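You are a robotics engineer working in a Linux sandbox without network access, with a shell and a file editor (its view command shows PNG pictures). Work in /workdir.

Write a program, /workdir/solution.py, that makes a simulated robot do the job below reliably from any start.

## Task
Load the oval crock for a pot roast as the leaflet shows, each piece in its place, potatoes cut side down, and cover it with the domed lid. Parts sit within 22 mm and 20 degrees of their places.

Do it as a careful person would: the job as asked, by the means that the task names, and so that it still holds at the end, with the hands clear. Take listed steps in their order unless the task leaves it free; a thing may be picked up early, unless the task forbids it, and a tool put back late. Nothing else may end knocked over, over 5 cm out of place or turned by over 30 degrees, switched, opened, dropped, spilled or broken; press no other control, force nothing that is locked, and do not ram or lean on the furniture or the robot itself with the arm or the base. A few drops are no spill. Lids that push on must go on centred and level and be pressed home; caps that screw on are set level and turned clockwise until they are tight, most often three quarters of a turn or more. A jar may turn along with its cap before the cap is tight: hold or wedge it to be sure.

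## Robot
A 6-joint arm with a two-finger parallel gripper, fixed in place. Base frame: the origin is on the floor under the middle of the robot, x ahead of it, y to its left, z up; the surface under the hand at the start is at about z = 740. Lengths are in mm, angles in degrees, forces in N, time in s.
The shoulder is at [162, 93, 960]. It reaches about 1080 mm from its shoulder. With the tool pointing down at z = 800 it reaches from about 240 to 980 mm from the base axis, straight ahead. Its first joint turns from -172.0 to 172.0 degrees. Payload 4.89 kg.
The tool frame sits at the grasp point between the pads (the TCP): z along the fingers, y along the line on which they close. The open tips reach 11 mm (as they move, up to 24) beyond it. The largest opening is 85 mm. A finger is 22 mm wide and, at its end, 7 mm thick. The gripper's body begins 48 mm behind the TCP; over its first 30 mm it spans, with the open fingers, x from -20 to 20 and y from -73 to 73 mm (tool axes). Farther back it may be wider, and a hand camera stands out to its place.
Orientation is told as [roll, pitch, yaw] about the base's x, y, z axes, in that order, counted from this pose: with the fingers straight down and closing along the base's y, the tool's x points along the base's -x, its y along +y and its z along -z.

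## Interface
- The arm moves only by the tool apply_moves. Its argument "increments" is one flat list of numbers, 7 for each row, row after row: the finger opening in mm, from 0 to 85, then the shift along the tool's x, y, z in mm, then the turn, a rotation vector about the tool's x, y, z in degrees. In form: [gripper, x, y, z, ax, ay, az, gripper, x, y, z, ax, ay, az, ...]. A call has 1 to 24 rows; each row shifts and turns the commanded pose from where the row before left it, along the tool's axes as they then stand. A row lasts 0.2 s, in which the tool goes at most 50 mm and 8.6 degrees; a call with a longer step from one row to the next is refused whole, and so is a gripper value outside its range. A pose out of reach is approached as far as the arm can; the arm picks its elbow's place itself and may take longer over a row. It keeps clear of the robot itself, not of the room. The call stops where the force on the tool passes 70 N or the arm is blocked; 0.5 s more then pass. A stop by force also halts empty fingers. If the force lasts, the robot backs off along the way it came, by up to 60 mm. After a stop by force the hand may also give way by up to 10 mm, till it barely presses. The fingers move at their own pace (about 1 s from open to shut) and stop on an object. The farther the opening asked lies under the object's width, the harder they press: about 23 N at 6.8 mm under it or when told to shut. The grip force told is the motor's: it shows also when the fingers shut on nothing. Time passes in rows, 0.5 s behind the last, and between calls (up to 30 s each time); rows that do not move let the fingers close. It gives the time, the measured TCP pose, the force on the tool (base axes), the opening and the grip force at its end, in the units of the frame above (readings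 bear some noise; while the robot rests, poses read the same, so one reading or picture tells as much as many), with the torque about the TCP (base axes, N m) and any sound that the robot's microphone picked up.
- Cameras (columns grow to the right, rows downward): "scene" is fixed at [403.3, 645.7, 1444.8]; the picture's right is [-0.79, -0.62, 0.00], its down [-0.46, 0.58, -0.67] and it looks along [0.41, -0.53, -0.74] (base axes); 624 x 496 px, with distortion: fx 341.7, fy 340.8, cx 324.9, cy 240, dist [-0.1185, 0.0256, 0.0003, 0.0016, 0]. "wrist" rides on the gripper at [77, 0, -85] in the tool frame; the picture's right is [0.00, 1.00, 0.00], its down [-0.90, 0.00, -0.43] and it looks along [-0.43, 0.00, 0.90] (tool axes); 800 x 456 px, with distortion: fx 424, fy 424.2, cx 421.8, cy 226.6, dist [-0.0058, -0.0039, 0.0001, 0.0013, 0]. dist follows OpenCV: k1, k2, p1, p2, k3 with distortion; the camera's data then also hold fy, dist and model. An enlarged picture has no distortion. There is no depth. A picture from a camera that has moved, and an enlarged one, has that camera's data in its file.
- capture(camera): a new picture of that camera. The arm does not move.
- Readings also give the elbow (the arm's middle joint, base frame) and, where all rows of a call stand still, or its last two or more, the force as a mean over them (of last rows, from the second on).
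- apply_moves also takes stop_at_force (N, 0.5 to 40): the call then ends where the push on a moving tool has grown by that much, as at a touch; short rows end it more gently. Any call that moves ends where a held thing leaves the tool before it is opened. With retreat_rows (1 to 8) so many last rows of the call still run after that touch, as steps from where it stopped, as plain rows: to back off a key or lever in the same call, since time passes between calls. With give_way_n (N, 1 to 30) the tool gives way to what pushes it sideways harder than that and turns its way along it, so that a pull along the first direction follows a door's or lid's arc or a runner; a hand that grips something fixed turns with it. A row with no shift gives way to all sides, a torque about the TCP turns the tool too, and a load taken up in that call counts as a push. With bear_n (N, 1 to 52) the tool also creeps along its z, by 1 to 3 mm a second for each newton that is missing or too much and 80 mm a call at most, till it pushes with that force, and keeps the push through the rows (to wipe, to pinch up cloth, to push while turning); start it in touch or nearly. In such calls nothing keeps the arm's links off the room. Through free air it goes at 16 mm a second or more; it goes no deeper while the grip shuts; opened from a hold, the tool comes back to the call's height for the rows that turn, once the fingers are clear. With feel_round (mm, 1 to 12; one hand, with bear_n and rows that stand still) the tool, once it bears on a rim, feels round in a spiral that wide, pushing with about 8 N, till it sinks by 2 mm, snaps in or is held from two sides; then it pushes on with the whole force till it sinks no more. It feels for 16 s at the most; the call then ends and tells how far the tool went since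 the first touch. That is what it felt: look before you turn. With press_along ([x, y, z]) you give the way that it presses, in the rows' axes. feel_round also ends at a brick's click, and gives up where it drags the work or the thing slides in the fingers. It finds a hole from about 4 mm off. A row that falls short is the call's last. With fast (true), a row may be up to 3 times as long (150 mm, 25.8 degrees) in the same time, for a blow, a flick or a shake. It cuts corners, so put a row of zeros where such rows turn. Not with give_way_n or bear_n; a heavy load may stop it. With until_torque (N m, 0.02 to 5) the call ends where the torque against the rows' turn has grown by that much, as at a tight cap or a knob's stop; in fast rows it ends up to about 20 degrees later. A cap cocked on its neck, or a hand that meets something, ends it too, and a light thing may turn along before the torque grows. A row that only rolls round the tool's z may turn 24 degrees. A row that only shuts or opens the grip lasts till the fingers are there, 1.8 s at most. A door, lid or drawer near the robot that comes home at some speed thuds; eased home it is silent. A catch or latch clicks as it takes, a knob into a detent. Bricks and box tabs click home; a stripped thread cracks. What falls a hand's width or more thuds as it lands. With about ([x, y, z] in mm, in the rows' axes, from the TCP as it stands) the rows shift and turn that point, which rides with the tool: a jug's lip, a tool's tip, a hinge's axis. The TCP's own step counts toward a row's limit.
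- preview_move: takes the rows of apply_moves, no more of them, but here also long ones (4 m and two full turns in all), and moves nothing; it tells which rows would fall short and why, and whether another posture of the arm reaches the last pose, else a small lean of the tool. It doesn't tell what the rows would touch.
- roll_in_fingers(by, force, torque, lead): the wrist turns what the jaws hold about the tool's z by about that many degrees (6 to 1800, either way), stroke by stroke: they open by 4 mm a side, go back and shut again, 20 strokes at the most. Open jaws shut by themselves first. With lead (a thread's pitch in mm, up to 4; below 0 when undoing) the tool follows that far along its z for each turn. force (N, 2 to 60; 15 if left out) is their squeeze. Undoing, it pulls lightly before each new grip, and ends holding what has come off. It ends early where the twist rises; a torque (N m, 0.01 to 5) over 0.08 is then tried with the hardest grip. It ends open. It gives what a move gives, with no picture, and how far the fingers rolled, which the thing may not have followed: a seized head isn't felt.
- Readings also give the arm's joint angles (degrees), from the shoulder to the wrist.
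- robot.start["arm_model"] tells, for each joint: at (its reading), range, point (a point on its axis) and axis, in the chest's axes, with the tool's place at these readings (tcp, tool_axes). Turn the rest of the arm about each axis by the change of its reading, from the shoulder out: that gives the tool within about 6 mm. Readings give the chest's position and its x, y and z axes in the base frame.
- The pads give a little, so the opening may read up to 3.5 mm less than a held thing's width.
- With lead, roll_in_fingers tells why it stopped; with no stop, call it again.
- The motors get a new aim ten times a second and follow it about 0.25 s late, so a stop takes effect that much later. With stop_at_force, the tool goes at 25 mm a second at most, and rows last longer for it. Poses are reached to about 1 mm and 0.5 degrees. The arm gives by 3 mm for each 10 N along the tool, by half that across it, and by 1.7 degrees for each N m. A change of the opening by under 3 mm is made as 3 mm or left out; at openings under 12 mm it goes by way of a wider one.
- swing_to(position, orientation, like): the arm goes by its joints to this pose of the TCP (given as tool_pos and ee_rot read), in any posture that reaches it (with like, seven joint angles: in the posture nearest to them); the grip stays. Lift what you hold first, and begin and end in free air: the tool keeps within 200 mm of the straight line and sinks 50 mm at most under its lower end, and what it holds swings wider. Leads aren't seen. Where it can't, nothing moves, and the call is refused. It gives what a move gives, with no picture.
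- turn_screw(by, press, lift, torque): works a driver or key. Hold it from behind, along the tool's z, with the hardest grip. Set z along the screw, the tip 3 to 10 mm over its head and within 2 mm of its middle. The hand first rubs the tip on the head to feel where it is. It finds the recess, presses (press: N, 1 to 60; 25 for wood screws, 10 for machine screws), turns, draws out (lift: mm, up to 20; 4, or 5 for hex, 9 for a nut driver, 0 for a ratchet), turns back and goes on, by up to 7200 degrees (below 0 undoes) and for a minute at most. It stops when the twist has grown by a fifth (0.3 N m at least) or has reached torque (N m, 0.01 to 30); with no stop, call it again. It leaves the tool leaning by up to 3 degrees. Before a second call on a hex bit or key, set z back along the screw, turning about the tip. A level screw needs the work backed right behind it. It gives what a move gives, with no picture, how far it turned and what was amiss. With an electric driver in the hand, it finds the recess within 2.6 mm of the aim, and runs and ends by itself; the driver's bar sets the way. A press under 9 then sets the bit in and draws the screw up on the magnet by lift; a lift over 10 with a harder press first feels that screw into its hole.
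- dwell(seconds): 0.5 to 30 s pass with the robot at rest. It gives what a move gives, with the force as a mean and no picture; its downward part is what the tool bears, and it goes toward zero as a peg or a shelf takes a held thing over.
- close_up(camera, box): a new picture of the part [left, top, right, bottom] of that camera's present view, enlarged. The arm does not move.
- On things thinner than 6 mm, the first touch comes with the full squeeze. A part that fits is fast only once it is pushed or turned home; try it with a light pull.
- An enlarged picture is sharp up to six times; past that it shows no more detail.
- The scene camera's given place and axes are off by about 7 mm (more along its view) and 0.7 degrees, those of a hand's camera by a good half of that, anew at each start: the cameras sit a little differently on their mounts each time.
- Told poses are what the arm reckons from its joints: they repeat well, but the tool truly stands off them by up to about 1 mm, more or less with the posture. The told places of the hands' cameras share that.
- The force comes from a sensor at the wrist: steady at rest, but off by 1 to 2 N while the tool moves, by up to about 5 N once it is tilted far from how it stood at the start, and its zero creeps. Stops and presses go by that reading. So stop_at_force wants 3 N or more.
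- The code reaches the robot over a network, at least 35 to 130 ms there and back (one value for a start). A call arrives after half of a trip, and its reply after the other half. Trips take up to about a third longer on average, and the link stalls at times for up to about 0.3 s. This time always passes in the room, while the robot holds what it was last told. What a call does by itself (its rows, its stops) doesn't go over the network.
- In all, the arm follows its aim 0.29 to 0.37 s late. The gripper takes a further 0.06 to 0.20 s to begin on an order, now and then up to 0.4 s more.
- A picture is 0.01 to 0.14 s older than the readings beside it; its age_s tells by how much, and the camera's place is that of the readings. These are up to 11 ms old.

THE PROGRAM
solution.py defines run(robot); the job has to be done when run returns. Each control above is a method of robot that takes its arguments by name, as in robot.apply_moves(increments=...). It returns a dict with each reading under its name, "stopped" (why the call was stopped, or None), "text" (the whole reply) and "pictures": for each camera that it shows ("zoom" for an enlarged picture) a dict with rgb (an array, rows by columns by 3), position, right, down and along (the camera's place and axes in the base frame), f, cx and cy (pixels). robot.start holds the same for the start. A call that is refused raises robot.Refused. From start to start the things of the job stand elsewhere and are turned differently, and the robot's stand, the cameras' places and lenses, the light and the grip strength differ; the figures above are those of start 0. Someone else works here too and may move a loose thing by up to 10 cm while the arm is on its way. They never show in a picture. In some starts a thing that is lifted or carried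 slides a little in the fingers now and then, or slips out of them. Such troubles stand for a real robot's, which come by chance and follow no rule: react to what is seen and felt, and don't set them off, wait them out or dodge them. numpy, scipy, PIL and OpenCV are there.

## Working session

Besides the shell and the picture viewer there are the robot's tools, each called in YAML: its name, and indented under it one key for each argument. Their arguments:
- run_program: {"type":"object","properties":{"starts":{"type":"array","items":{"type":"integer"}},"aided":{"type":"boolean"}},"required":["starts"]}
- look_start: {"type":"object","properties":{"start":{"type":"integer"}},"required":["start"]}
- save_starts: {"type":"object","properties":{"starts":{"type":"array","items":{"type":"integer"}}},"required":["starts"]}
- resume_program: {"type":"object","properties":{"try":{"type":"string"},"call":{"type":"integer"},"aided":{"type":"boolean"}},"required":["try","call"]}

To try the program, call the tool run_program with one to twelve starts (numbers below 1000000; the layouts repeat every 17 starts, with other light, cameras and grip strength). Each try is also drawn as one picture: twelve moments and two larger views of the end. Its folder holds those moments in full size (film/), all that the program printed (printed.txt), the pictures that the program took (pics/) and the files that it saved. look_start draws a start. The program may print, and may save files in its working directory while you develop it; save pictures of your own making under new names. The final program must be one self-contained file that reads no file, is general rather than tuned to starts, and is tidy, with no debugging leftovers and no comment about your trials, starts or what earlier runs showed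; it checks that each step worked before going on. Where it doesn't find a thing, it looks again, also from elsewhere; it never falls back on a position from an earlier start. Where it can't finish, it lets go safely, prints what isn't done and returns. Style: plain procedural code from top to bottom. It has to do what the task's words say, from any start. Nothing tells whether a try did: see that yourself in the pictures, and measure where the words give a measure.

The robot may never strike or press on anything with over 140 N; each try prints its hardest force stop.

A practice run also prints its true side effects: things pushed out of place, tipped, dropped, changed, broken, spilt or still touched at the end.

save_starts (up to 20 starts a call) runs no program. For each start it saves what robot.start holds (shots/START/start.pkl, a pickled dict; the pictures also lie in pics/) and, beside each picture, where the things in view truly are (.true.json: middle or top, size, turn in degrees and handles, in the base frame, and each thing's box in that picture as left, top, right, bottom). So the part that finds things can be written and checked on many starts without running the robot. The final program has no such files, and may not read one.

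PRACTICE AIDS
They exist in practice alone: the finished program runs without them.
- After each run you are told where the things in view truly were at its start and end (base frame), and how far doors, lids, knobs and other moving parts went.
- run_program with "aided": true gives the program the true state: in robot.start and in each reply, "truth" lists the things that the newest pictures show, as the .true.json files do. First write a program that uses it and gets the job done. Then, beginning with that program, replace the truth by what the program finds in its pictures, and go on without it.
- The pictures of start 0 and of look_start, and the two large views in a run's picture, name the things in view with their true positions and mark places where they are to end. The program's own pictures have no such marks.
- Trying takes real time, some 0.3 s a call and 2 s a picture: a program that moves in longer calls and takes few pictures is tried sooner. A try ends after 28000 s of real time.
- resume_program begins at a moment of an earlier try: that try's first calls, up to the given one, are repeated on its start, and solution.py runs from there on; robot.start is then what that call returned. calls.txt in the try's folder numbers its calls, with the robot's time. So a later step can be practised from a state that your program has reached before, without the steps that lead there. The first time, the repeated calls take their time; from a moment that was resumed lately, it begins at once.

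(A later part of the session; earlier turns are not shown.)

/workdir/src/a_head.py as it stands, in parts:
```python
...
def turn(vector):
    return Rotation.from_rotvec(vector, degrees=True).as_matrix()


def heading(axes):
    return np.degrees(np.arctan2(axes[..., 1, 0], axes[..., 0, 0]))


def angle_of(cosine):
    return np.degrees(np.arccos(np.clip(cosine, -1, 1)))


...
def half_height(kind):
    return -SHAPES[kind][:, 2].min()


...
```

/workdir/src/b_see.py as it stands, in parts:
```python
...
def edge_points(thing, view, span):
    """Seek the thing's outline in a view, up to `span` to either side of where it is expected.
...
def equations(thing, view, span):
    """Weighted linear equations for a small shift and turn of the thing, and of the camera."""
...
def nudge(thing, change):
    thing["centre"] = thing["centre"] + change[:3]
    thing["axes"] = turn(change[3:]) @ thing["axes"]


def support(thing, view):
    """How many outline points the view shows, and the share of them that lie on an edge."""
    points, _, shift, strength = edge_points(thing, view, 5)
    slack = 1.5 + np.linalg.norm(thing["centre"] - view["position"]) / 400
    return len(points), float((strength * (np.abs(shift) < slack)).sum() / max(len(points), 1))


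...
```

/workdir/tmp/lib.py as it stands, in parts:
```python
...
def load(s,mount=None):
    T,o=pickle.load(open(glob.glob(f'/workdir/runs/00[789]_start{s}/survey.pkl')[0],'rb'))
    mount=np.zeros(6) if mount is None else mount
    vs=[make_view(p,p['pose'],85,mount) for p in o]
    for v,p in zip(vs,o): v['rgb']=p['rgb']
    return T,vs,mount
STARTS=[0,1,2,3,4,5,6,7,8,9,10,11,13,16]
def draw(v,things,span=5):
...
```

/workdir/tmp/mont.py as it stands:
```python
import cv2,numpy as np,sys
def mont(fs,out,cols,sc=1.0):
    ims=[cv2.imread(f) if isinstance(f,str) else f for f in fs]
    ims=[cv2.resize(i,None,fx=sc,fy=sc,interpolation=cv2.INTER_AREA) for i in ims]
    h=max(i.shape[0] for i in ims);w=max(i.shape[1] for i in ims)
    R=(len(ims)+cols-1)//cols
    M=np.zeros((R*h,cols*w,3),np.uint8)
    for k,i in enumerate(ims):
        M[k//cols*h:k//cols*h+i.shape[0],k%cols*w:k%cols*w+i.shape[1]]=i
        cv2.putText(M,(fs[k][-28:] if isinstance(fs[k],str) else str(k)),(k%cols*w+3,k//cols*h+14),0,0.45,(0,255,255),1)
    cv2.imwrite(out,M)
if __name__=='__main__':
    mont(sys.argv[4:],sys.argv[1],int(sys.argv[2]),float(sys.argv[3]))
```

```bash
cd /workdir && cat src/a_head.py src/c_arm.py
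```

```text
"""Load the oval crock for a pot roast as its leaflet shows, and cover it.

Things are found with the hand camera, by fitting the outline of each one's known shape to
several pictures. Grips and set-downs are chosen among many tool orientations, by the arm's
reach and by the room that the hand has over a height map of the table.
Lengths are in mm and angles in degrees. A pose is [x, y, z, roll, pitch, yaw].
"""
import cv2
import numpy as np
from scipy import ndimage
from scipy.spatial import ConvexHull
from scipy.spatial.transform import Rotation

TABLE = 740.0
FLOOR = TABLE + 6                      # the crock's floor
UP = np.array([0.0, 0.0, 1.0])


# ---------------------------------------------------------------- geometry

def unit(v):
    return v / np.maximum(np.linalg.norm(v, axis=-1, keepdims=True), 1e-9)


def turn(vector):
    return Rotation.from_rotvec(vector, degrees=True).as_matrix()


def heading(axes):
    return np.degrees(np.arctan2(axes[..., 1, 0], axes[..., 0, 0]))


def angle_of(cosine):
    return np.degrees(np.arccos(np.clip(cosine, -1, 1)))


def wrap(angle, period=360):
    return (angle + period / 2) % period - period / 2


def lathe(profile, longer=0.0, count=32):
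    """Points of a round or oval body, from the (radius, height) pairs of its profile."""
    a = np.linspace(0, 2 * np.pi, count, endpoint=False)
    return np.vstack([np.c_[(r + longer) * np.cos(a), r * np.sin(a), np.full(count, z)] for r, z in profile])


def slab(length, width, heights, corner=0.5):
    """Points of a rectangle with round corners, at each of the heights."""
    a = np.radians(np.arange(7.5, 360, 15))
    x = np.sign(np.cos(a)) * (length / 2 - corner) + corner * np.cos(a)
    y = np.sign(np.sin(a)) * (width / 2 - corner) + corner * np.sin(a)
    return np.vstack([np.c_[x, y, np.full(len(a), z)] for z in heights])


def loaf(stations, width, height, power=1.0):
    """Points of a body along x, from (x, relative size) pairs; a power under 1 makes it squarer."""
    a = np.linspace(0, 2 * np.pi, 24, endpoint=False)
    y, z = (np.sign(c) * np.abs(c) ** power / 2 for c in (np.cos(a), np.sin(a)))
    return np.vstack([np.c_[np.full(len(a), side * x), s * width * y, s * height * z]
                      for x, s in stations for side in (-1, 1)])


DOME = np.radians(np.arange(0, 91, 15))
ARCH = np.radians(np.arange(0, 181, 20))
SHAPES = {
    "onion": lathe([(27.0, -8), (27.5, 0), (26.5, 8)]),
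    "roast": loaf([(10, 1), (35, .97), (58, .88), (76, .72), (86, .48), (90, .2)], 67, 58, .8),
    "potato": lathe(np.c_[20.5 * np.cos(DOME), 23 * np.sin(DOME) - 11.5]),
    "carrot": lathe([(15.5, -10), (15.5, 10)]),
    "celery": np.array([[x, 13 * np.cos(a), 16 * np.sin(a) - 8] for x in (-26.5, 26.5) for a in ARCH]),
    "herbs": loaf([(20, 1), (29, .6)], 22, 20),
    "butter": slab(27, 27, (-7, 7)),
    "lid": lathe([(138.5, -43.5), (138.5, -36), (105, -16), (60, -1), (20, 4)], 27.5, 64),
    "knob": lathe([(20, -7), (20, 5), (17, 8)]),
    "crock": lathe([(122, -36), (149, 30), (149, 36)], 27.5, 64),
    "board": slab(390, 300, (-5, 5), 15),
    "tray": slab(280, 110, (-5, 5), 15),
    "leaflet": np.array([[x, y + .55 * z, z] for x in (-215, 215) for y in (0, 3) for z in (0, 265)]),
}
# The edges that the camera sees best, where these are not the shape's own outline.
OUTLINES = {
    "onion": lathe([(26.5, 8)]),
    "lid": lathe([(138.5, -43.5), (138.5, -38)], 27.5, 64),
    "board": slab(390, 300, (5,), 15),
    "leaflet": np.array([[x, .55 * z, z] for x in (-215, 215) for z in (0, 130)]),
}
# Mixes of the channels (red, warm, light) in which a thing stands out from what lies round it.
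MIXES = {
    "onion": [(-1.5, -1, .3)],
    "roast": [(-.6, 0, 0), (.3, .5, 0)],
    "potato": [(.6, 0, 0)],
    "carrot": [(.3, .4, 0)],
    "celery": [(-.6, 0, 0)],
    "herbs": [(-.9, 0, 0)],
    "butter": [(-1.2, 0, 0)],
    "lid": [(0, -1, 0), (0, 0, .3)],
    "knob": [(0, -.5, -.15)],
    "crock": [(0, -.5, -.15)],
    "board": [(-1, -.7, .25)],
    "tray": [(.5, 0, 0)],
    "leaflet": [(0, -.7, .2)],
}


def new_thing(kind, centre, yaw=0.0):
    return {"kind": kind, "centre": np.array(centre, float), "axes": turn(yaw * UP), "views": [], "quality": 0.0}


def points_of(thing, shapes=SHAPES):
    return thing["centre"] + shapes.get(thing["kind"], SHAPES[thing["kind"]]) @ thing["axes"].T


def half_height(kind):
    return -SHAPES[kind][:, 2].min()


# ---------------------------------------------------------------- the hand

CAMERA = np.array([77.0, 0.0, -85.0])  # in the tool's frame


def tip_reach(gap):
    """How far the fingertips stand beyond the TCP at this opening."""
    return np.sqrt(57.5 ** 2 - (gap / 2 - 5.5) ** 2) - 33.3


def bar(a, b, radius, half_width, spacing):
    """Surface points of a finger link between two (y, z) points of the tool's frame."""
    line = np.linspace(a, b, int(np.linalg.norm(np.subtract(b, a)) / spacing) + 2)
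    across = np.linspace(-half_width, half_width, int(2 * half_width / spacing) + 2)
    side = radius * unit(line[-1] - line[0])[::-1] * (1, -1)
    ends = radius * unit(line[-1] - line[0])
    rim = np.vstack([line + side, line - side, line[0] - ends, line[-1] + ends])
    return np.array([[x, y, z] for x in across for y, z in rim])


def finger_parts(gap):
    """The convex parts of both fingers, each as points in the tool's frame; the pads come first."""
    face, tip = gap / 2, tip_reach(gap)
    joint = np.array([face + 7.7, tip - 44.5])
    heel = joint + (18, -6.5)
    swing = np.radians(40) - np.arcsin((face - 5.5) / 57.5)
    knuckle = np.array([30.6 + 32 * np.cos(swing - .19), -83.7 + 32 * np.sin(swing - .19)])
    pad = np.array([[x, face + y, tip - z] for x in (-11, -4, 4, 11) for y in (0, 7) for z in (0, 5, 11, 19, 28, 37)])
    parts = [pad, bar((face + 6, tip - 14), joint + (6, 4), 4, 8, 8), bar(joint, heel, 6, 13, 9),
             bar((13.2, -77.7), joint, 6, 19.5, 13), bar(heel, knuckle, 6, 14, 13)]
    return [part * (1, side, 1) for part in parts for side in (1, -1)]


BODY = np.vstack([
    slab(30, 60, (-64,), 10), lathe([(38, -100), (38, -140), (45, -185)], count=16),
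    [[x, y, z] for x in (-62, -45) for y in (-15, 0, 15) for z in (-80, -120)],
    np.array([[x, y, z] for x in (-17, 0, 17) for y in (-17, 0, 17) for z in (2, -30)]) @ turn([0, -25.5, 0]).T + CAMERA])


# ---------------------------------------------------------------- the arm

SHOULDER = np.array([60.0, 0.0, 960.0])  # on the first joint's axis
STRETCH = 812.0                          # the most from shoulder to wrist


def tool_axes(angles):
    return Rotation.from_euler("xyz", angles, degrees=True).as_matrix() * (-1, 1, -1)


def posture(position, axes):
    """For tool poses: the wrist's (outward, upward) place from the shoulder, and joints 1, 5 and 6."""
    x, z = axes[..., 0], axes[..., 2]
    hub = position - 242 * z - SHOULDER
    swing = np.arctan2(hub[..., 1], hub[..., 0]) - np.arcsin(134 / np.maximum(np.hypot(hub[..., 0], hub[..., 1]), 135))
    side = np.stack([-np.sin(swing), np.cos(swing), 0 * swing], -1)
    link = unit(np.cross(side, z))
    wrist = hub + 100 * link
    outward = wrist[..., 0] * np.cos(swing) + wrist[..., 1] * np.sin(swing)
    roll = np.arctan2((x * np.cross(z, link)).sum(-1), (x * link).sum(-1))
    return outward, wrist[..., 2], np.degrees(swing), angle_of((side * z).sum(-1)), np.degrees(roll)
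```

```bash
cd /workdir && cat src/b_see.py tmp/lib.py tmp/t1.py
```

```text
# ---------------------------------------------------------------- pictures

def camera_of(view):
    """The camera's true place and axes (as rows), by what is known of its mount."""
    mount = view["mount"]
    return view["position"] + mount[:3] @ view["axes"], turn(mount[3:]).T @ view["axes"]


def project(view, points):
    """Pixels of points in the base frame; those behind or far beside the camera land outside."""
    position, axes = camera_of(view)
    local = (points - position) @ axes.T
    depth = np.maximum(local[..., 2], 1)
    x, y = np.clip(local[..., 0] / depth, -1.6, 1.6), np.clip(local[..., 1] / depth, -1.6, 1.6)
    k1, k2, p1, p2, k3 = view["dist"]
    r = x * x + y * y
    scale = 1 + r * (k1 + r * (k2 + r * k3))
    return np.stack([view["f"] * (x * scale + 2 * p1 * x * y + p2 * (r + 2 * x * x)) + view["cx"],
                     view["fy"] * (y * scale + p1 * (r + 2 * y * y) + 2 * p2 * x * y) + view["cy"]], -1)


def cover(view, mask, points, value):
    cv2.fillConvexPoly(mask, cv2.convexHull(np.round(project(view, points)).astype(np.int32)), value)


def make_view(picture, pose, gap, mount):
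    """A picture as channels (red, warm, light), with a mask of where the fingers do not hide it.

    Wood, greys, sun and shade differ in "warm" and "light" alone, so "red" shows just the food.
    """
    view = {key: np.array(picture[key], float) for key in ("position", "f", "fy", "cx", "cy", "dist")}
    view["axes"] = unit(np.array([picture["right"], picture["down"], picture["along"]], float))
    view["mount"] = mount
    r, g, b = cv2.split(np.log(cv2.GaussianBlur(picture["rgb"].astype(np.float32), (0, 0), 1.0) + 8))
    view["channels"] = cv2.merge([(r - g) - .66 * (g - b), .5 * (r - g) + .75 * (g - b), (r + g + b) / 3])
    free = np.ones(r.shape, np.uint8)
    for part in finger_parts(gap):
        cover(view, free, pose[:3] + part @ tool_axes(pose[3:]).T, 0)
    view["free"] = cv2.erode(free, np.ones((15, 15), np.uint8) if mount.any() else np.ones((35, 35), np.uint8))
    return view


def sample(image, pixels):
    pixels = pixels.astype(np.float32)
    return cv2.remap(image, pixels[..., 0], pixels[..., 1], cv2.INTER_LINEAR, borderValue=0)


def edge_points(thing, view, span):
    """Seek the thing's outline in a view, up to `span` to either side of where it is expected.

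    Gives, for each visible outline point: the point, its outward normal, how far out the edge
    lies from it, and the edge's strength from 0 to 1.
    """
    eye, axes = camera_of(view)
    corners = points_of(thing, OUTLINES)
    corners = corners[(corners - eye) @ axes[2] > 30]
    if len(corners) < 3:
        return np.zeros((0, 3)), np.zeros((0, 3)), np.zeros(0), np.zeros(0)
    local = (corners - eye) @ axes.T
    ring = corners[cv2.convexHull((500 * local[:, :2] / local[:, 2:]).astype(np.float32), returnPoints=False)[:, 0]]
    sides = np.roll(ring, -1, 0) - ring
    lengths = np.linalg.norm(np.cross(sides, unit(ring - eye)), axis=1) + 1e-6
    ends = np.cumsum(lengths)
    count = int(np.clip(ends[-1] / 4, 40, 200))
    at = (np.arange(count) + .5) * ends[-1] / count
    side = np.searchsorted(ends, at)
    points = ring[side] + sides[side] * (1 - (ends[side] - at) / lengths[side])[:, None]
    normals = unit(np.cross(sides[side], points - eye))
    normals *= np.sign(((points - ring.mean(0)) * normals).sum(1))[:, None]

    step = max(np.linalg.norm(points - eye, axis=1).min() / view["f"], span / 12, .4)
    offsets = step * np.arange(-int(span / step) - 3, int(span / step) + 4)
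    pixels = project(view, points[:, None] + offsets[:, None] * normals[:, None])
    seen = sample(view["free"], pixels)[:, np.abs(offsets) < 3.5 * step].all(1)
    profile = sample(view["channels"], pixels) @ np.transpose(MIXES[thing["kind"]])
    drop = (profile[:, :-4] + profile[:, 1:-3] - profile[:, 3:-1] - profile[:, 4:]).max(2) / 2
    drop *= ndimage.minimum_filter1d(sample(view["free"], pixels), 5, axis=1)[:, 2:-2]
    offsets = offsets[2:-2]
    best = 1 + (drop * np.exp(-.4 * (offsets / span) ** 2))[:, 1:-1].argmax(1)
    before, peak, after = (drop[np.arange(count), best + i] for i in (-1, 0, 1))
    shift = offsets[best] + step * np.clip(.5 * (after - before) / np.maximum(2 * peak - before - after, 1e-6), -1, 1)
    strength = np.clip((peak - .03) / .05, 0, 1)
    return points[seen], normals[seen], shift[seen], strength[seen]


def equations(thing, view, span):
    """Weighted linear equations for a small shift and turn of the thing, and of the camera."""
    points, normals, shift, strength = edge_points(thing, view, span)
    eye, axes = camera_of(view)
    noise = .5 + np.linalg.norm(points - eye, axis=1) / 300
    weight = np.sqrt(strength / (1 + (shift / (.35 * span)) ** 2)) / noise / 2
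    of_thing = np.c_[normals, np.radians(np.cross(points - thing["centre"], normals))]
    of_camera = -np.c_[normals @ axes.T, np.radians(np.cross(points - eye, normals)) @ axes.T]
    return of_thing * weight[:, None], of_camera * weight[:, None], shift * weight


def nudge(thing, change):
    thing["centre"] = thing["centre"] + change[:3]
    thing["axes"] = turn(change[3:]) @ thing["axes"]


def support(thing, view):
    """How many outline points the view shows, and the share of them that lie on an edge."""
    points, _, shift, strength = edge_points(thing, view, 5)
    slack = 1.5 + np.linalg.norm(thing["centre"] - view["position"]) / 400
    return len(points), float((strength * (np.abs(shift) < slack)).sum() / max(len(points), 1))


# How far a fit may stray: x, y, z and the turns about them.
FLAT = np.array([30, 30, .05, .02, .02, 20])
FREE = np.array([20, 20, 8, 12, 12, 25])


def fit(thing, views, freedom, spans=(12, 9, 6, 4, 3, 3)):
    """A copy of the thing, moved so that its outline meets the edges in the views."""
    thing, moved = dict(thing), np.zeros(6)
    for span in spans:
        matrix, vector = np.diag(freedom ** -2.0), -moved * freedom ** -2.0
        for view in views:
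            rows, _, shift = equations(thing, view, span)
            matrix, vector = matrix + rows.T @ rows, vector + rows.T @ shift
        change = np.linalg.solve(matrix, vector)
        nudge(thing, change)
        moved += change
    counts, shares = np.reshape([support(thing, view) for view in views], (-1, 2)).T
    thing["quality"] = float(counts @ shares / max(counts.sum(), 30))
    thing["views"] = [view for view, count, share in zip(views, counts, shares) if count >= 15 and share > .4]
    return thing


def calibrate(things, mount):
    """Find how the camera sits on its mount, so that all views of each thing agree."""
    for span in (9, 7, 5, 4, 3, 3):
        hold = np.array([3, 3, 3, .4, .4, .4]) ** -2.0
        matrix, vector, parts = np.diag(hold), -mount * hold, []
        for thing in things:
            rows, camera, shift = map(np.concatenate, zip(*[equations(thing, view, span) for view in thing["views"]]))
            freedom = FREE if thing["kind"] in COLOURS else FLAT
            own = np.linalg.solve(rows.T @ rows + np.diag(freedom ** -2.0), rows.T @ np.c_[camera, shift])
            rest = camera.T @ (np.c_[camera, shift] - rows @ own)
            matrix, vector = matrix + rest[:, :6], vector + rest[:, 6]
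            parts.append(own)
        change = np.linalg.solve(matrix, vector)
        mount += change
        for thing, own in zip(things, parts):
            nudge(thing, own[:, 6] - own[:, :6] @ change)


# ---------------------------------------------------------------- finding things

def top_view(views, points):
    """The channels at a grid of points, averaged over the views, and where any view shows them."""
    total, weights = np.zeros(points.shape, np.float32), np.zeros(points.shape[:2], np.float32)
    for view in views:
        pixels = project(view, points)
        down = np.maximum(unit(view["position"] - points)[..., 2], 0)
        weight = (ndimage.uniform_filter(sample(view["free"], pixels).astype(np.float32), 7) ** 8
                  * sample(view["free"], pixels) * down ** 8).astype(np.float32)
        total += weight[..., None] * sample(view["channels"], pixels)
        weights += weight
    return total / np.maximum(weights, 1e-9)[..., None], weights > 1e-4


def grid_round(centre, reach, cell, height):
    x, y = np.meshgrid(*(np.arange(c - reach, c + reach, cell) for c in centre[:2]))
    return np.dstack([x, y, np.full(x.shape, height)])


def find_large(kind, views, centre, reach, yaws, cell=6.0):
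    """Slide a large thing's outline over the table, and fit it from where it matches best."""
    corners = OUTLINES.get(kind, SHAPES[kind])
    level = corners[:, 2].min() if kind == "leaflet" else corners[:, 2].max()
    corners = corners[corners[:, 2] == level] if kind != "leaflet" else corners
    size = int(np.abs(corners[:, :2]).max() * 1.3 / cell) + 5
    grid = grid_round(centre, reach + size * cell, cell, centre[2] + level)
    slopes = np.zeros(grid.shape[:2] + (2,), np.float32)
    shown = np.zeros(grid.shape[:2], np.float32)
    for view in views:
        channels, seen = top_view([view], grid)
        mix = ndimage.gaussian_filter(channels @ np.float32(MIXES[kind][0]), 1)
        slope = np.dstack(np.gradient(mix)[::-1])
        seen = ndimage.binary_erosion(seen, iterations=2)
        slopes += seen[..., None] * slope / (np.linalg.norm(slope, axis=2, keepdims=True) + .02)
        shown += seen
    slopes /= np.maximum(shown, 1)[..., None]
    starts = []
    for yaw in yaws:
        inside = np.zeros((2 * size + 1, 2 * size + 1), np.float32)
        cv2.fillConvexPoly(inside, cv2.convexHull(np.int32((corners @ turn(yaw * UP).T)[:, :2] / cell + size + .5)), 1)
        pattern = np.dstack(np.gradient(ndimage.gaussian_filter(inside, 1))[::-1])
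        match = cv2.matchTemplate(slopes, pattern, cv2.TM_CCORR)
        row, column = np.unravel_index(match.argmax(), match.shape)
        starts.append((-match.max(), yaw, *grid[row + size, column + size, :2]))
    fits = [fit(new_thing(kind, [x, y, centre[2]], yaw), views, FLAT, (16, 12, 9, 6, 4, 4))
            for _, yaw, x, y in sorted(starts)[:3]]
    return max(fits, key=lambda thing: thing["quality"])


# For each small piece: the range of its (red, warm) colour, and the radii of a disc
# that it mostly fills and of a ring that passes round it.
COLOURS = {
    "onion": ((-.17, -.02), (-.1, .5), 20, 35),
    "potato": ((.25, .66), (-.1, .62), 14, 28),
    "carrot": ((-.4, .45), (.55, 2), 11, 24),
    "celery": ((-.8, -.2), (0, .75), 17, 36),
    "herbs": ((-.45, -.1), (0, .75), 17, 37),
    "butter": ((-.38, -.12), (.1, .7), 10, 27),
}


def spots(kind, grid, channels, seen):
    """Places in a top view that have the piece's colour and stand out on nearly all sides."""
    reds, warms, inner, outer = COLOURS[kind]
    cell = grid[0, 1, 0] - grid[0, 0, 0]
    disc = cv2.getStructuringElement(cv2.MORPH_ELLIPSE, (2 * int(inner / cell) + 1,) * 2).astype(np.float32)
    inside = cv2.filter2D(channels, -1, disc / disc.sum())
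    mix = np.float32(MIXES[kind][0])
    around = ndimage.gaussian_filter(channels @ mix, 2.5 / cell)
    steps = [inside @ mix - np.roll(around, np.int32(np.round(outer / cell * np.array([np.sin(a), np.cos(a)]))), (0, 1))
             for a in np.radians(np.arange(0, 360, 30))]
    steps = np.abs(steps) if kind == "potato" else np.array(steps)
    score = np.sort(steps, axis=0)[3:8].mean(0) * ndimage.binary_erosion(seen, disc)
    score *= (reds[0] < inside[..., 0]) & (inside[..., 0] < reds[1]) & (warms[0] < inside[..., 1]) & (inside[..., 1] < warms[1])
    score = ndimage.gaussian_filter(score, 2 / cell)
    peaks = (score == ndimage.maximum_filter(score, int(30 / cell))) & (score > .05)
    return grid[peaks][np.argsort(-score[peaks])]
import glob,pickle,sys,time,os
src=''.join(open(f).read() for f in sorted(glob.glob('/workdir/src/*.py')))
exec(compile(src,'sol','exec'))
np.set_printoptions(precision=1,suppress=True,linewidth=170)
sys.path.insert(0,'/workdir/tmp')
from mont import mont
def load(s,mount=None):
    T,o=pickle.load(open(glob.glob(f'/workdir/runs/00[789]_start{s}/survey.pkl')[0],'rb'))
    mount=np.zeros(6) if mount is None else mount
    vs=[make_view(p,p['pose'],85,mount) for p in o]
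    for v,p in zip(vs,o): v['rgb']=p['rgb']
    return T,vs,mount
STARTS=[0,1,2,3,4,5,6,7,8,9,10,11,13,16]
def draw(v,things,span=5):
    im=np.clip(v['rgb'][:,:,::-1]*1.2,0,255).astype(np.uint8)
    c,_=cv2.findContours(v['free'],cv2.RETR_LIST,cv2.CHAIN_APPROX_NONE);cv2.drawContours(im,c,-1,(255,0,0),1)
    for t in things:
        P,N,sh,st=edge_points(t,v,span)
        for q,s_,w in zip(project(v,P),sh,st):
            cv2.circle(im,(int(round(q[0])),int(round(q[1]))),1,(0,255,0) if abs(s_)<2 and w>.5 else (0,0,255),-1)
    return im
exec(open('/workdir/tmp/lib.py').read())
ex=pickle.load(open('tmp/extra_truth.pkl','rb'))
out={}
for s in STARTS:
    t0=time.time()
    T,vs,mount=load(s)
    c=find_large('crock',vs[:3],[650,0,776],600,np.arange(0,180,10))
    e0=c['centre']-T[0]['centre'];q0=c['quality']
    c=fit(c,vs,FLAT)
    yaw=wrap(heading(c['axes'])-90-np.degrees(np.arctan2(c['centre'][1],c['centre'][0])),180)+90+np.degrees(np.arctan2(c['centre'][1],c['centre'][0]))
    U=turn(yaw*UP)[:,0];V=np.cross(U,UP);C=c['centre']*[1,1,0]
    b=find_large('board',vs,C-400*U-70*V+745*UP,120,yaw-90+np.arange(-12,13,4))
    tr=find_large('tray',vs,C-250*V+745*UP,140,yaw+np.arange(-20,21,5))
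    lf=find_large('leaflet',vs,C+230*V+740*UP,120,yaw+180+np.arange(-16,17,4))
    ld=find_large('lid',vs,C+400*U-80*V+783.5*UP,160,np.arange(0,180,10))
    ro=find_large('roast',vs,tr['centre']+34*UP,10,heading(tr['axes'])+np.arange(-5,6,5),3.) if 0 else fit(new_thing('roast',tr['centre']+34*UP,heading(tr['axes'])),vs,FLAT)
    th=[]
    for t in T[3:]+ex[s]:
        k=t['name'].split()[0].replace('herb','herbs')
        p=np.array(t['centre']);p[2]=756
        th.append(max([fit(new_thing(k,p,y),vs[3:],FREE) for y in ((0,) if k in('onion','potato','carrot') else (0,30,60) if k=='butter' else (0,45,90,135))],key=lambda t:t['quality']))
    E0=np.array([a['centre']-t['centre'] for a,t in zip(th,T[3:])])
    calibrate([t for t in th+[c,b,tr] if len(t['views'])>1],mount)
    th=[fit(t,vs[3:],FREE) for t in th];c,b,tr,lf,ld,ro=[fit(t,vs,FLAT) for t in (c,b,tr,lf,ld,ro)]
    E=np.array([a['centre']-t['centre'] for a,t in zip(th,T[3:])])
    te=np.array([angle_of(a['axes'][2,2])-t['tilt'] for a,t in zip(th,T[3:])])
    print(s,'crock',e0[:2],'%.2f'%q0,(c['centre']-T[0]['centre'])[:2],'%.1f'%wrap(heading(c['axes'])-T[0]['yaw'],180),'roast',(ro['centre']-T[1]['centre'])[:2],'%.1f'%wrap(heading(ro['axes'])-T[1]['yaw'],180),'lid',(ld['centre']-T[2]['centre'])[:2],'%.1f'%wrap(heading(ld['axes'])-T[2]['yaw']-90,180),'q',np.array([t['quality'] for t in (c,b,tr,lf,ld,ro)]).round(2).tolist())
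    print('   mount',mount,'before',E0.mean(0),'after',E.mean(0),'max',abs(E).max(0),'tilt',np.sqrt((te**2).mean()).round(1),abs(te).max().round(0),'minq %.2f'%min(t['quality'] for t in th),'nv',min(len(t['views']) for t in th),'%.1fs'%(time.time()-t0))
    out[s]=(mount,[{k:v for k,v in t.items() if k!='views'} for t in th+[c,b,tr,lf,ld,ro]])
pickle.dump(out,open('tmp/fits.pkl','wb'))
```

```bash
cd /workdir && cat solution.py tmp/base0.py; cat tmp/mont.py; python3 -c "
import pickle
T,o=pickle.load(open('runs/008_start0/survey.pkl','rb'))
for t in T: print(t)
print(o[0].keys())
ex=pickle.load(open('tmp/extra_truth.pkl','rb'));print(ex[0])
"
```

```text
import numpy as np, pickle, time
from scipy.spatial.transform import Rotation
TOOL_DOWN=np.diag([-1.,1,-1])
SH=np.array([60,0,960.])
def rotation(a):
    a=np.asarray(a,float)
    return Rotation.from_euler('xyz',a,degrees=True).as_matrix()@TOOL_DOWN
def unit(v): return v/np.linalg.norm(v,axis=-1,keepdims=True)
def posture(p,R):
    z=R[...,2];x=R[...,0]
    w=p-242*z-SH
    r=np.maximum(np.hypot(w[...,0],w[...,1]),135)
    b=np.arctan2(w[...,1],w[...,0])-np.arcsin(134/r)
    n=np.stack([-np.sin(b),np.cos(b),0*b],-1)
    a=unit(np.cross(n,z))
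    wr=w+100*a-134*n
    j6=np.degrees(np.arctan2((x*np.cross(z,a)).sum(-1),(x*a).sum(-1)))
    out=wr[...,0]*np.cos(b)+wr[...,1]*np.sin(b)
    return np.linalg.norm(wr,axis=-1),j6,np.degrees(b),out
def unwrap(pose):
    pose=np.array(pose,float)
    s,j6,b,_=posture(pose[...,:3],rotation(pose[...,3:]))
    pose[...,5]+=360*np.round((b-j6-pose[...,5])/360)
    return pose
S={}
def note(r):
    S['r']=r;S['pose']=unwrap([*r['tool_pos'],*r['ee_rot']]);return r
def go(robot,goal,g,step=45,**kw):
    a=S['pose'];goal=unwrap(goal);d=goal-a
    n=int(np.ceil(max(np.linalg.norm(d[:3])/step,np.abs(d[3:]).sum()/8,1)))
    P=a+np.linspace(0,1,n+1)[:,None]*d;R=rotation(P[:,3:])
    for k in range(3):
        s,_,b,_=posture(P[:,:3],R);e=np.maximum(s-808,0)*1.1;e[0]=e[-1]=0
        P[:,0]-=e*np.cos(np.radians(b));P[:,1]-=e*np.sin(np.radians(b))
    rows=[[g,*(R[i].T@(P[i+1,:3]-P[i,:3])),*Rotation.from_matrix(R[i].T@R[i+1]).as_rotvec(degrees=True)] for i in range(n)]
    for i in range(0,n,24):
        r=note(robot.apply_moves(increments=[float(x) for row in rows[i:i+24] for x in row],**kw))
        if r['stopped']: print('stopped',r['stopped']);break
    return r
ORI=np.array([[r,p,y] for r in(-20,-10,0,10,20) for p in range(-55,56,5) for y in range(-180,180,10)],float)
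ORIR=rotation(ORI)
def look_pose(T,dist,yaw=None,slant=0,side=None):
    ray=ORIR@unit(np.array([-0.32,0,0.95]))
    p=np.asarray(T)-dist*ray-ORIR@np.array([77,0,-85.])
    s,j6,b,out=posture(p,ORIR)
    c=np.abs(np.degrees(np.arccos(-ray[:,2]))-slant)+0.2*np.abs(ORI[:,3-3])
    if side is not None: c=c+30*(ray[:,:2]@side)
    c=c+0.15*np.abs(j6-(0 if yaw is None else yaw))
    c[(s>795)|(s<200)|(out<150)|(abs(j6)>165)]=1e9
    i=c.argmin()
    return np.r_[p[i],ORI[i]]
def run(robot):
    note(robot.start)
    T=robot.start['truth'];out=[]
    c=[t for t in T if t['name']=='oval crock'][0];C=np.array(c['centre']);a=np.radians(c['yaw']+90)
    V=np.array([np.cos(a),np.sin(a),0]);U=np.array([-V[1],V[0],0]);C[2]=750
    def cap(tag):
        r=robot.capture(camera='wrist');p=dict(r['pictures']['wrist']);p['tag']=tag;p['pose']=S['pose'];out.append(p)
    for b in (-35,0,35):
        go(robot,[60+440*np.cos(np.radians(b)),440*np.sin(np.radians(b)),1200,0,-5,b],85);cap('scan')
    for tag,u,v,d,j in (('lid',400,-80,520,0),('crock',0,60,520,0),('crock',0,-100,480,-70),('food',-240,-210,380,0),('food',-240,0,380,-60),('food',-240,190,380,0),
                  ('food',-480,190,380,60),('food',-480,0,380,0),('food',-480,-210,380,60)):
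        go(robot,look_pose(C+u*U+v*V,d,yaw=j),85);cap(tag)
    pickle.dump((T,out),open('survey.pkl','wb'))
import numpy as np, pickle, time
from scipy.spatial.transform import Rotation
TOOL_DOWN=np.diag([-1.,1,-1])
SH=np.array([60,0,960.])
def rotation(a):
    a=np.asarray(a,float)
    return Rotation.from_euler('xyz',a,degrees=True).as_matrix()@TOOL_DOWN
def unit(v): return v/np.linalg.norm(v,axis=-1,keepdims=True)
def posture(p,R):
    z=R[...,2];x=R[...,0]
    w=p-242*z-SH
    r=np.maximum(np.hypot(w[...,0],w[...,1]),135)
    b=np.arctan2(w[...,1],w[...,0])-np.arcsin(134/r)
    n=np.stack([-np.sin(b),np.cos(b),0*b],-1)
    a=unit(np.cross(n,z))
    wr=w+100*a-134*n
    j6=np.degrees(np.arctan2((x*np.cross(z,a)).sum(-1),(x*a).sum(-1)))
    out=wr[...,0]*np.cos(b)+wr[...,1]*np.sin(b)
    return np.linalg.norm(wr,axis=-1),j6,np.degrees(b),out
def unwrap(pose):
    pose=np.array(pose,float)
    s,j6,b,_=posture(pose[...,:3],rotation(pose[...,3:]))
    pose[...,5]+=360*np.round((b-j6-pose[...,5])/360)
    return pose
S={}
def note(r):
    S['r']=r;S['pose']=unwrap([*r['tool_pos'],*r['ee_rot']]);return r
def go(robot,goal,g,step=45,**kw):
    a=S['pose'];goal=unwrap(goal);d=goal-a
    n=int(np.ceil(max(np.linalg.norm(d[:3])/step,np.abs(d[3:]).sum()/8,1)))
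    P=a+np.linspace(0,1,n+1)[:,None]*d;R=rotation(P[:,3:])
    for k in range(3):
        s,_,b,_=posture(P[:,:3],R);e=np.maximum(s-808,0)*1.1;e[0]=e[-1]=0
        P[:,0]-=e*np.cos(np.radians(b));P[:,1]-=e*np.sin(np.radians(b))
    rows=[[g,*(R[i].T@(P[i+1,:3]-P[i,:3])),*Rotation.from_matrix(R[i].T@R[i+1]).as_rotvec(degrees=True)] for i in range(n)]
    for i in range(0,n,24):
        r=note(robot.apply_moves(increments=[float(x) for row in rows[i:i+24] for x in row],**kw))
        if r['stopped']: print('stopped',r['stopped']);break
    return r
ORI=np.array([[r,p,y] for r in(-20,-10,0,10,20) for p in range(-55,56,5) for y in range(-180,180,10)],float)
ORIR=rotation(ORI)
def look_pose(T,dist,yaw=None,slant=0,side=None):
    ray=ORIR@unit(np.array([-0.32,0,0.95]))
    p=np.asarray(T)-dist*ray-ORIR@np.array([77,0,-85.])
    s,j6,b,out=posture(p,ORIR)
    c=np.abs(np.degrees(np.arccos(-ray[:,2]))-slant)+0.2*np.abs(ORI[:,3-3])
    if side is not None: c=c+30*(ray[:,:2]@side)
    c=c+0.15*np.abs(j6-(0 if yaw is None else yaw))
    c[(s>795)|(s<200)|(out<150)|(abs(j6)>165)]=1e9
    i=c.argmin()
    return np.r_[p[i],ORI[i]]
import cv2,numpy as np,sys
def mont(fs,out,cols,sc=1.0):
    ims=[cv2.imread(f) if isinstance(f,str) else f for f in fs]
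    ims=[cv2.resize(i,None,fx=sc,fy=sc,interpolation=cv2.INTER_AREA) for i in ims]
    h=max(i.shape[0] for i in ims);w=max(i.shape[1] for i in ims)
    R=(len(ims)+cols-1)//cols
    M=np.zeros((R*h,cols*w,3),np.uint8)
    for k,i in enumerate(ims):
        M[k//cols*h:k//cols*h+i.shape[0],k%cols*w:k%cols*w+i.shape[1]]=i
        cv2.putText(M,(fs[k][-28:] if isinstance(fs[k],str) else str(k)),(k%cols*w+3,k//cols*h+14),0,0.45,(0,255,255),1)
    cv2.imwrite(out,M)
if __name__=='__main__':
    mont(sys.argv[4:],sys.argv[1],int(sys.argv[2]),float(sys.argv[3]))
{'name': 'oval crock', 'centre': [777.0, 312.0, 776.0], 'size': [426.0, 298.0, 72.0], 'yaw': -93.0, 'tilt': 0, 'foot_top_z': [740.0, 812.0]}
{'name': 'tied roast', 'centre': [534.0, 322.0, 779.0], 'size': [180.0, 67.0, 58.0], 'yaw': -85.0, 'tilt': 0, 'foot_top_z': [750.0, 808.0]}
{'name': 'domed lid', 'centre': [711.0, 714.0, 783.0], 'size': [277.0, 332.0, 87.0], 'yaw': -84.0, 'tilt': 0, 'foot_top_z': [740.0, 827.0]}
{'name': 'onion slice', 'centre': [859.0, -8.0, 758.0], 'size': [55.0, 55.0, 16.0], 'yaw': -100.0, 'tilt': 0, 'foot_top_z': [750.0, 766.0]}
{'name': 'onion slice', 'centre': [695.0, 18.0, 758.0], 'size': [55.0, 55.0, 16.0], 'yaw': -95.0, 'tilt': 0, 'foot_top_z': [750.0, 766.0]}
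{'name': 'onion slice', 'centre': [1015.0, -30.0, 748.0], 'size': [55.0, 55.0, 16.0], 'yaw': -99.0, 'tilt': 0, 'foot_top_z': [740.0, 756.0]}
{'name': 'potato half', 'centre': [629.0, -278.0, 751.0], 'size': [41.0, 41.0, 23.0], 'yaw': -153.0, 'tilt': 0, 'foot_top_z': [740.0, 763.0]}
{'name': 'potato half', 'centre': [509.0, 130.0, 751.0], 'size': [41.0, 41.0, 23.0], 'yaw': 77.0, 'tilt': 0, 'foot_top_z': [740.0, 763.0]}
{'name': 'potato half', 'centre': [769.0, -80.0, 761.0], 'size': [41.0, 41.0, 23.0], 'yaw': 97.0, 'tilt': 0, 'foot_top_z': [750.0, 773.0]}
{'name': 'potato half', 'centre': [535.0, -252.0, 761.0], 'size': [41.0, 41.0, 23.0], 'yaw': -146.0, 'tilt': 0, 'foot_top_z': [750.0, 773.0]}
{'name': 'potato half', 'centre': [692.0, -207.0, 761.0], 'size': [41.0, 41.0, 23.0], 'yaw': 17.0, 'tilt': 0, 'foot_top_z': [750.0, 773.0]}
{'name': 'potato half', 'centre': [626.0, -68.0, 761.0], 'size': [41.0, 41.0, 23.0], 'yaw': -89.0, 'tilt': 0, 'foot_top_z': [750.0, 773.0]}
{'name': 'carrot slice', 'centre': [468.0, -107.0, 750.0], 'size': [31.0, 31.0, 20.0], 'yaw': 24.0, 'tilt': 0, 'foot_top_z': [740.0, 760.0]}
{'name': 'carrot slice', 'centre': [488.0, -188.0, 750.0], 'size': [31.0, 31.0, 20.0], 'yaw': -67.0, 'tilt': 0, 'foot_top_z': [740.0, 760.0]}
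{'name': 'carrot slice', 'centre': [866.0, -213.0, 760.0], 'size': [31.0, 31.0, 20.0], 'yaw': 173.0, 'tilt': 0, 'foot_top_z': [750.0, 770.0]}
{'name': 'carrot slice', 'centre': [700.0, -64.0, 760.0], 'size': [31.0, 31.0, 20.0], 'yaw': -91.0, 'tilt': 0, 'foot_top_z': [750.0, 770.0]}
dict_keys(['position', 'right', 'down', 'along', 'f', 'cx', 'cy', 'fy', 'dist', 'model', 'age_s', 'rgb', 'tag', 'pose'])
[{'name': 'butter', 'centre': [np.float64(699.5), np.float64(-145.5), np.float64(762.0)]}, {'name': 'butter', 'centre': [np.float64(597.0), np.float64(-128.0), np.float64(762.0)]}, {'name': 'celery', 'centre': [np.float64(932.0), np.float64(-48.0), np.float64(762.0)]}, {'name': 'celery', 'centre': [np.float64(757.0), np.float64(-295.5), np.float64(762.0)]}, {'name': 'herb', 'centre': [np.float64(954.5), np.float64(-173.0), np.float64(762.0)]}]
```

View /workdir/start0/pics/000_scene.png

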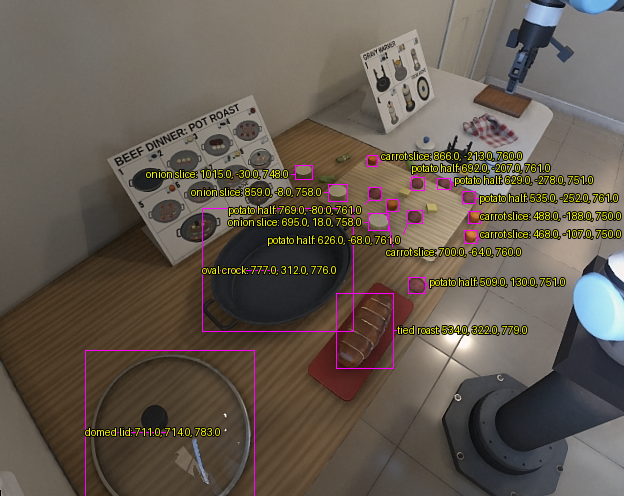

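```bash
cd /workdir && cat > tmp/t2.py <<'E'
exec(open('/workdir/tmp/lib.py').read())
s=int(sys.argv[1])
F=pickle.load(open('tmp/fits.pkl','rb'))
mount,th=F[s]
T,vs,mount=load(s,mount)
mont([draw(v,th) for v in (vs[3],vs[4],vs[5],vs[7],vs[8],vs[10])],'tmp/a.png',2,1.0)
E
python3 tmp/t2.py 0
```

```text
(no output)
```

View /workdir/tmp/a.png

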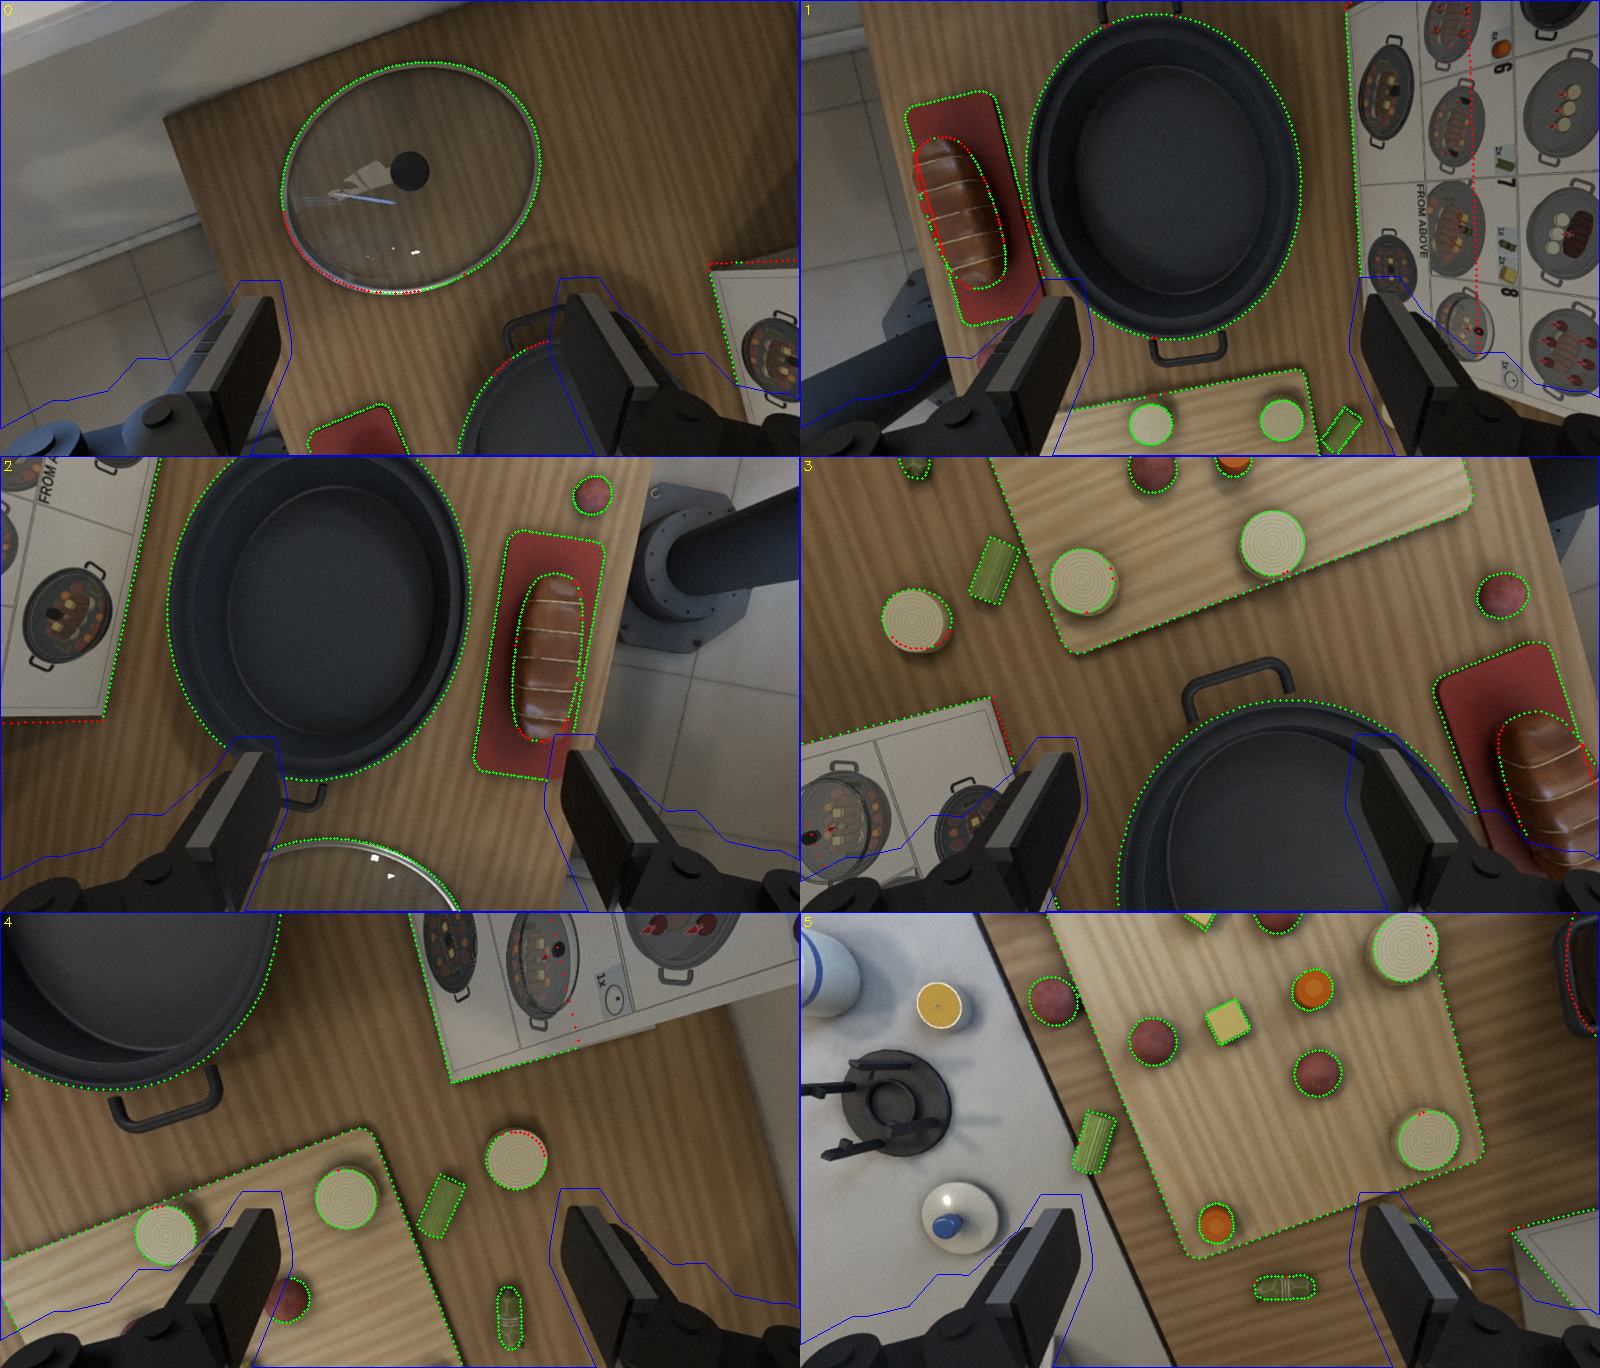

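```bash
cd /workdir && cat > tmp/t3.py <<'E'
exec(open('/workdir/tmp/lib.py').read())
F=pickle.load(open('tmp/fits.pkl','rb'))
kinds=['onion','potato','carrot','crock','lid','board','tray','butter','celery','herbs','roast']
data=[]
for s in STARTS:
    mount,th=F[s]
    T,vs,mount=load(s,mount.copy())
    items=[]
    tt=T[3:]
    for i,t in enumerate(th):
        t=dict(t);k=t['kind']
        if k=='leaflet':continue
        tr=tt[i] if i<len(tt) and k in('onion','potato','carrot') else T[0] if k=='crock' else T[1] if k=='roast' else T[2] if k=='lid' else None
        fr=FLAT.copy()
        if tr is not None:
            if tr['tilt']>2: continue
            t['centre']=np.array(tr['centre'],float)
            if k=='potato':t['centre'][2]+=.5
            if k=='lid':t['centre'][2]+=.5
            t['axes']=turn(heading(t['axes'])*UP);fr=np.array([.3,.3,.05,.02,.02,20])
        elif k in('butter','celery','herbs'):
            if angle_of(t['axes'][2,2])>8: continue
            z=t['centre'][2]-half_height(k)-2.5
            t['centre'][2]=(750 if z>745 else 740)+half_height(k);t['axes']=turn(heading(t['axes'])*UP)
        t['c0']=t['centre'].copy();t['fr']=fr
        t['views']=[v for v in vs if support(t,v)[0]>15 and support(t,v)[1]>.4]
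        if t['views']:items.append(t)
    data.append((s,mount,items))
base={k:OUTLINES.get(k,SHAPES[k]).copy() for k in kinds}
par={k:np.zeros(4) for k in kinds}
def apply():
    for k in kinds:
        b=base[k];p=par[k];ex=np.abs(b).max(0)
        o=b.copy();o[:,0]*=1+p[0]/ex[0];o[:,1]*=1+p[1]/ex[1]
        lo=-half_height(k);o[:,2]+=p[2]*(b[:,2]-lo)/(b[:,2].max()-lo+1e-9)
        OUTLINES[k]=o
from scipy import sparse
from scipy.sparse.linalg import spsolve
for it,span in enumerate((5,4,3,3,3)):
    apply()
    n=3*len(kinds)+sum(6+6*len(d[2]) for d in data)
    A=np.zeros((n,n));b=np.zeros(n);o=3*len(kinds)
    A[np.arange(o),np.arange(o)]+=.05
    for s,mount,items in data:
        mi=np.arange(o,o+6);o+=6
        A[mi,mi]+=np.array([3,3,3,.4,.4,.4])**-2.;b[mi]-=mount*np.array([3,3,3,.4,.4,.4])**-2.
        for t in items:
            ti=np.arange(o,o+6);o+=6;k=t['kind'];ki=3*kinds.index(k)+np.arange(3)
            A[ti,ti]+=t['fr']**-2.;b[ti[:3]]-=(t['centre']-t['c0'])*t['fr'][:3]**-2.
            for v in t['views']:
                P,N,sh,st=edge_points(t,v,span)
                r,c,y=equations(t,v,span)
                if not len(P):continue
                w=np.linalg.norm(r[:,:3],axis=1)
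                q=(P-t['centre'])@t['axes'];nl=N@t['axes'];ex=np.abs(base[k]).max(0);lo=-half_height(k)
                d=np.c_[nl[:,0]*q[:,0]/ex[0],nl[:,1]*q[:,1]/ex[1],nl[:,2]*(q[:,2]-lo)/(base[k][:,2].max()-lo)]*w[:,None]
                J=np.c_[d,c,r];ix=np.r_[ki,mi,ti]
                A[np.ix_(ix,ix)]+=J.T@J;b[ix]+=J.T@y
    x=np.linalg.solve(A,b);o=3*len(kinds)
    for i,k in enumerate(kinds):par[k][:3]+=x[3*i:3*i+3]
    for s,mount,items in data:
        mount+=x[o:o+6];o+=6
        for t in items:nudge(t,x[o:o+6]);o+=6
for k in kinds:print(k,par[k][:3])
for s,m,_ in data:print(s,m.round(2))
pickle.dump({s:m for s,m,_ in data},open('tmp/true_mount.pkl','wb'))
E
time python3 tmp/t3.py
```

```text
onion [ 1.2  1.2 -2.7]
potato [-0.   0.   0.4]
carrot [ 0.1  0.2 -3. ]
crock [ 1.3 -0.7 -4.3]
lid [ 0.4 -0.1  0.2]
board [ 0.1  0.3 -3.2]
tray [-0.3 -0.4 -2.7]
butter [ 0.5  0.6 -1.1]
celery [-0.6  0.3 -1.8]
herbs [-0.9  0.2 -8. ]
roast [ 2.   1.5 -0.6]
0 [-0.3  1.6 -4.7  0.2  0.6  0.4]
1 [-1.5  3.  -0.   0.1 -0.  -0.1]
2 [-1.3  1.1 -0.8  0.1 -0.5 -0.2]
3 [ 3.  -0.3 -3.   0.4 -0.1 -0.1]
4 [ 1.3 -1.6 -0.3  0.1  0.   0.3]
5 [-1.1  2.  -0.6 -0.  -0.1 -0. ]
6 [-0.1 -1.3  4.3 -0.  -0.4 -0.3]
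7 [-1.2  0.9 -1.8 -0.   0.3  0. ]
8 [ 2.1 -3.6  9.8 -0.1 -0.3 -0.3]
9 [ 0.9  3.3 -0.8  0.2  0.5  0.3]
10 [ 0.5  3.5 -0.6 -0.2 -0.  -0. ]
11 [ 0.9 -0.6 14.4  0.6 -0.1 -0.2]
13 [ 2.4  4.2 -1.9  0.2  0.4  0.1]
16 [ 0.2 -0.2  2.5  0.5  0.1  0. ]
real	0m12.351s
user	0m11.455s
sys	0m1.055s
```

```bash
cd /workdir && python3 - <<'E'
import glob,json,collections
d=collections.defaultdict(list)
for f in glob.glob('shots/*/pics/*.true.json')+glob.glob('runs/*/pics/*.true.json'):
    j=json.load(open(f))
    L=j if isinstance(j,list) else j.get('things',j)
    for t in L:
        d[t['name']].append((t.get('size'),t.get('tilt'),t.get('centre') or t.get('middle'),f))
for k,v in d.items(): print(k,len(v),v[0][:3],v[-1][:3])
E
ls shots/0 shots/0/pics; ls runs/008_start0
```

```text
oval crock 34 ([426.0, 298.0, 72.0], 0, [847.0, 363.0, 776.0]) ([426.0, 298.0, 72.0], 0, [830.0, 392.0, 776.0])
tied roast 34 ([180.0, 67.0, 58.0], 0, [594.0, 360.0, 779.0]) ([180.0, 67.0, 58.0], 0, [576.0, 432.0, 779.0])
domed lid 34 ([277.0, 332.0, 87.0], 0, [726.0, 761.0, 783.0]) ([277.0, 332.0, 87.0], 0, [759.0, 787.0, 783.0])
onion slice 102 ([55.0, 55.0, 16.0], 0, [909.0, 42.0, 758.0]) ([55.0, 55.0, 16.0], 16, [960.0, -117.0, 755.0])
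potato half 204 ([41.0, 41.0, 23.0], 0, [530.0, 143.0, 751.0]) ([41.0, 41.0, 23.0], 0, [676.0, 32.0, 761.0])
carrot slice 136 ([31.0, 31.0, 20.0], 0, [520.0, 40.0, 750.0]) ([31.0, 31.0, 20.0], 0, [750.0, 36.0, 760.0])
shots/0:
pics
start.pkl

shots/0/pics:
000_scene.json
000_scene.png
000_scene.true.json
000_wrist.json
000_wrist.png
000_wrist.true.json
calls.txt
film
film.png
pics
printed.txt
solution.py
survey.pkl
```

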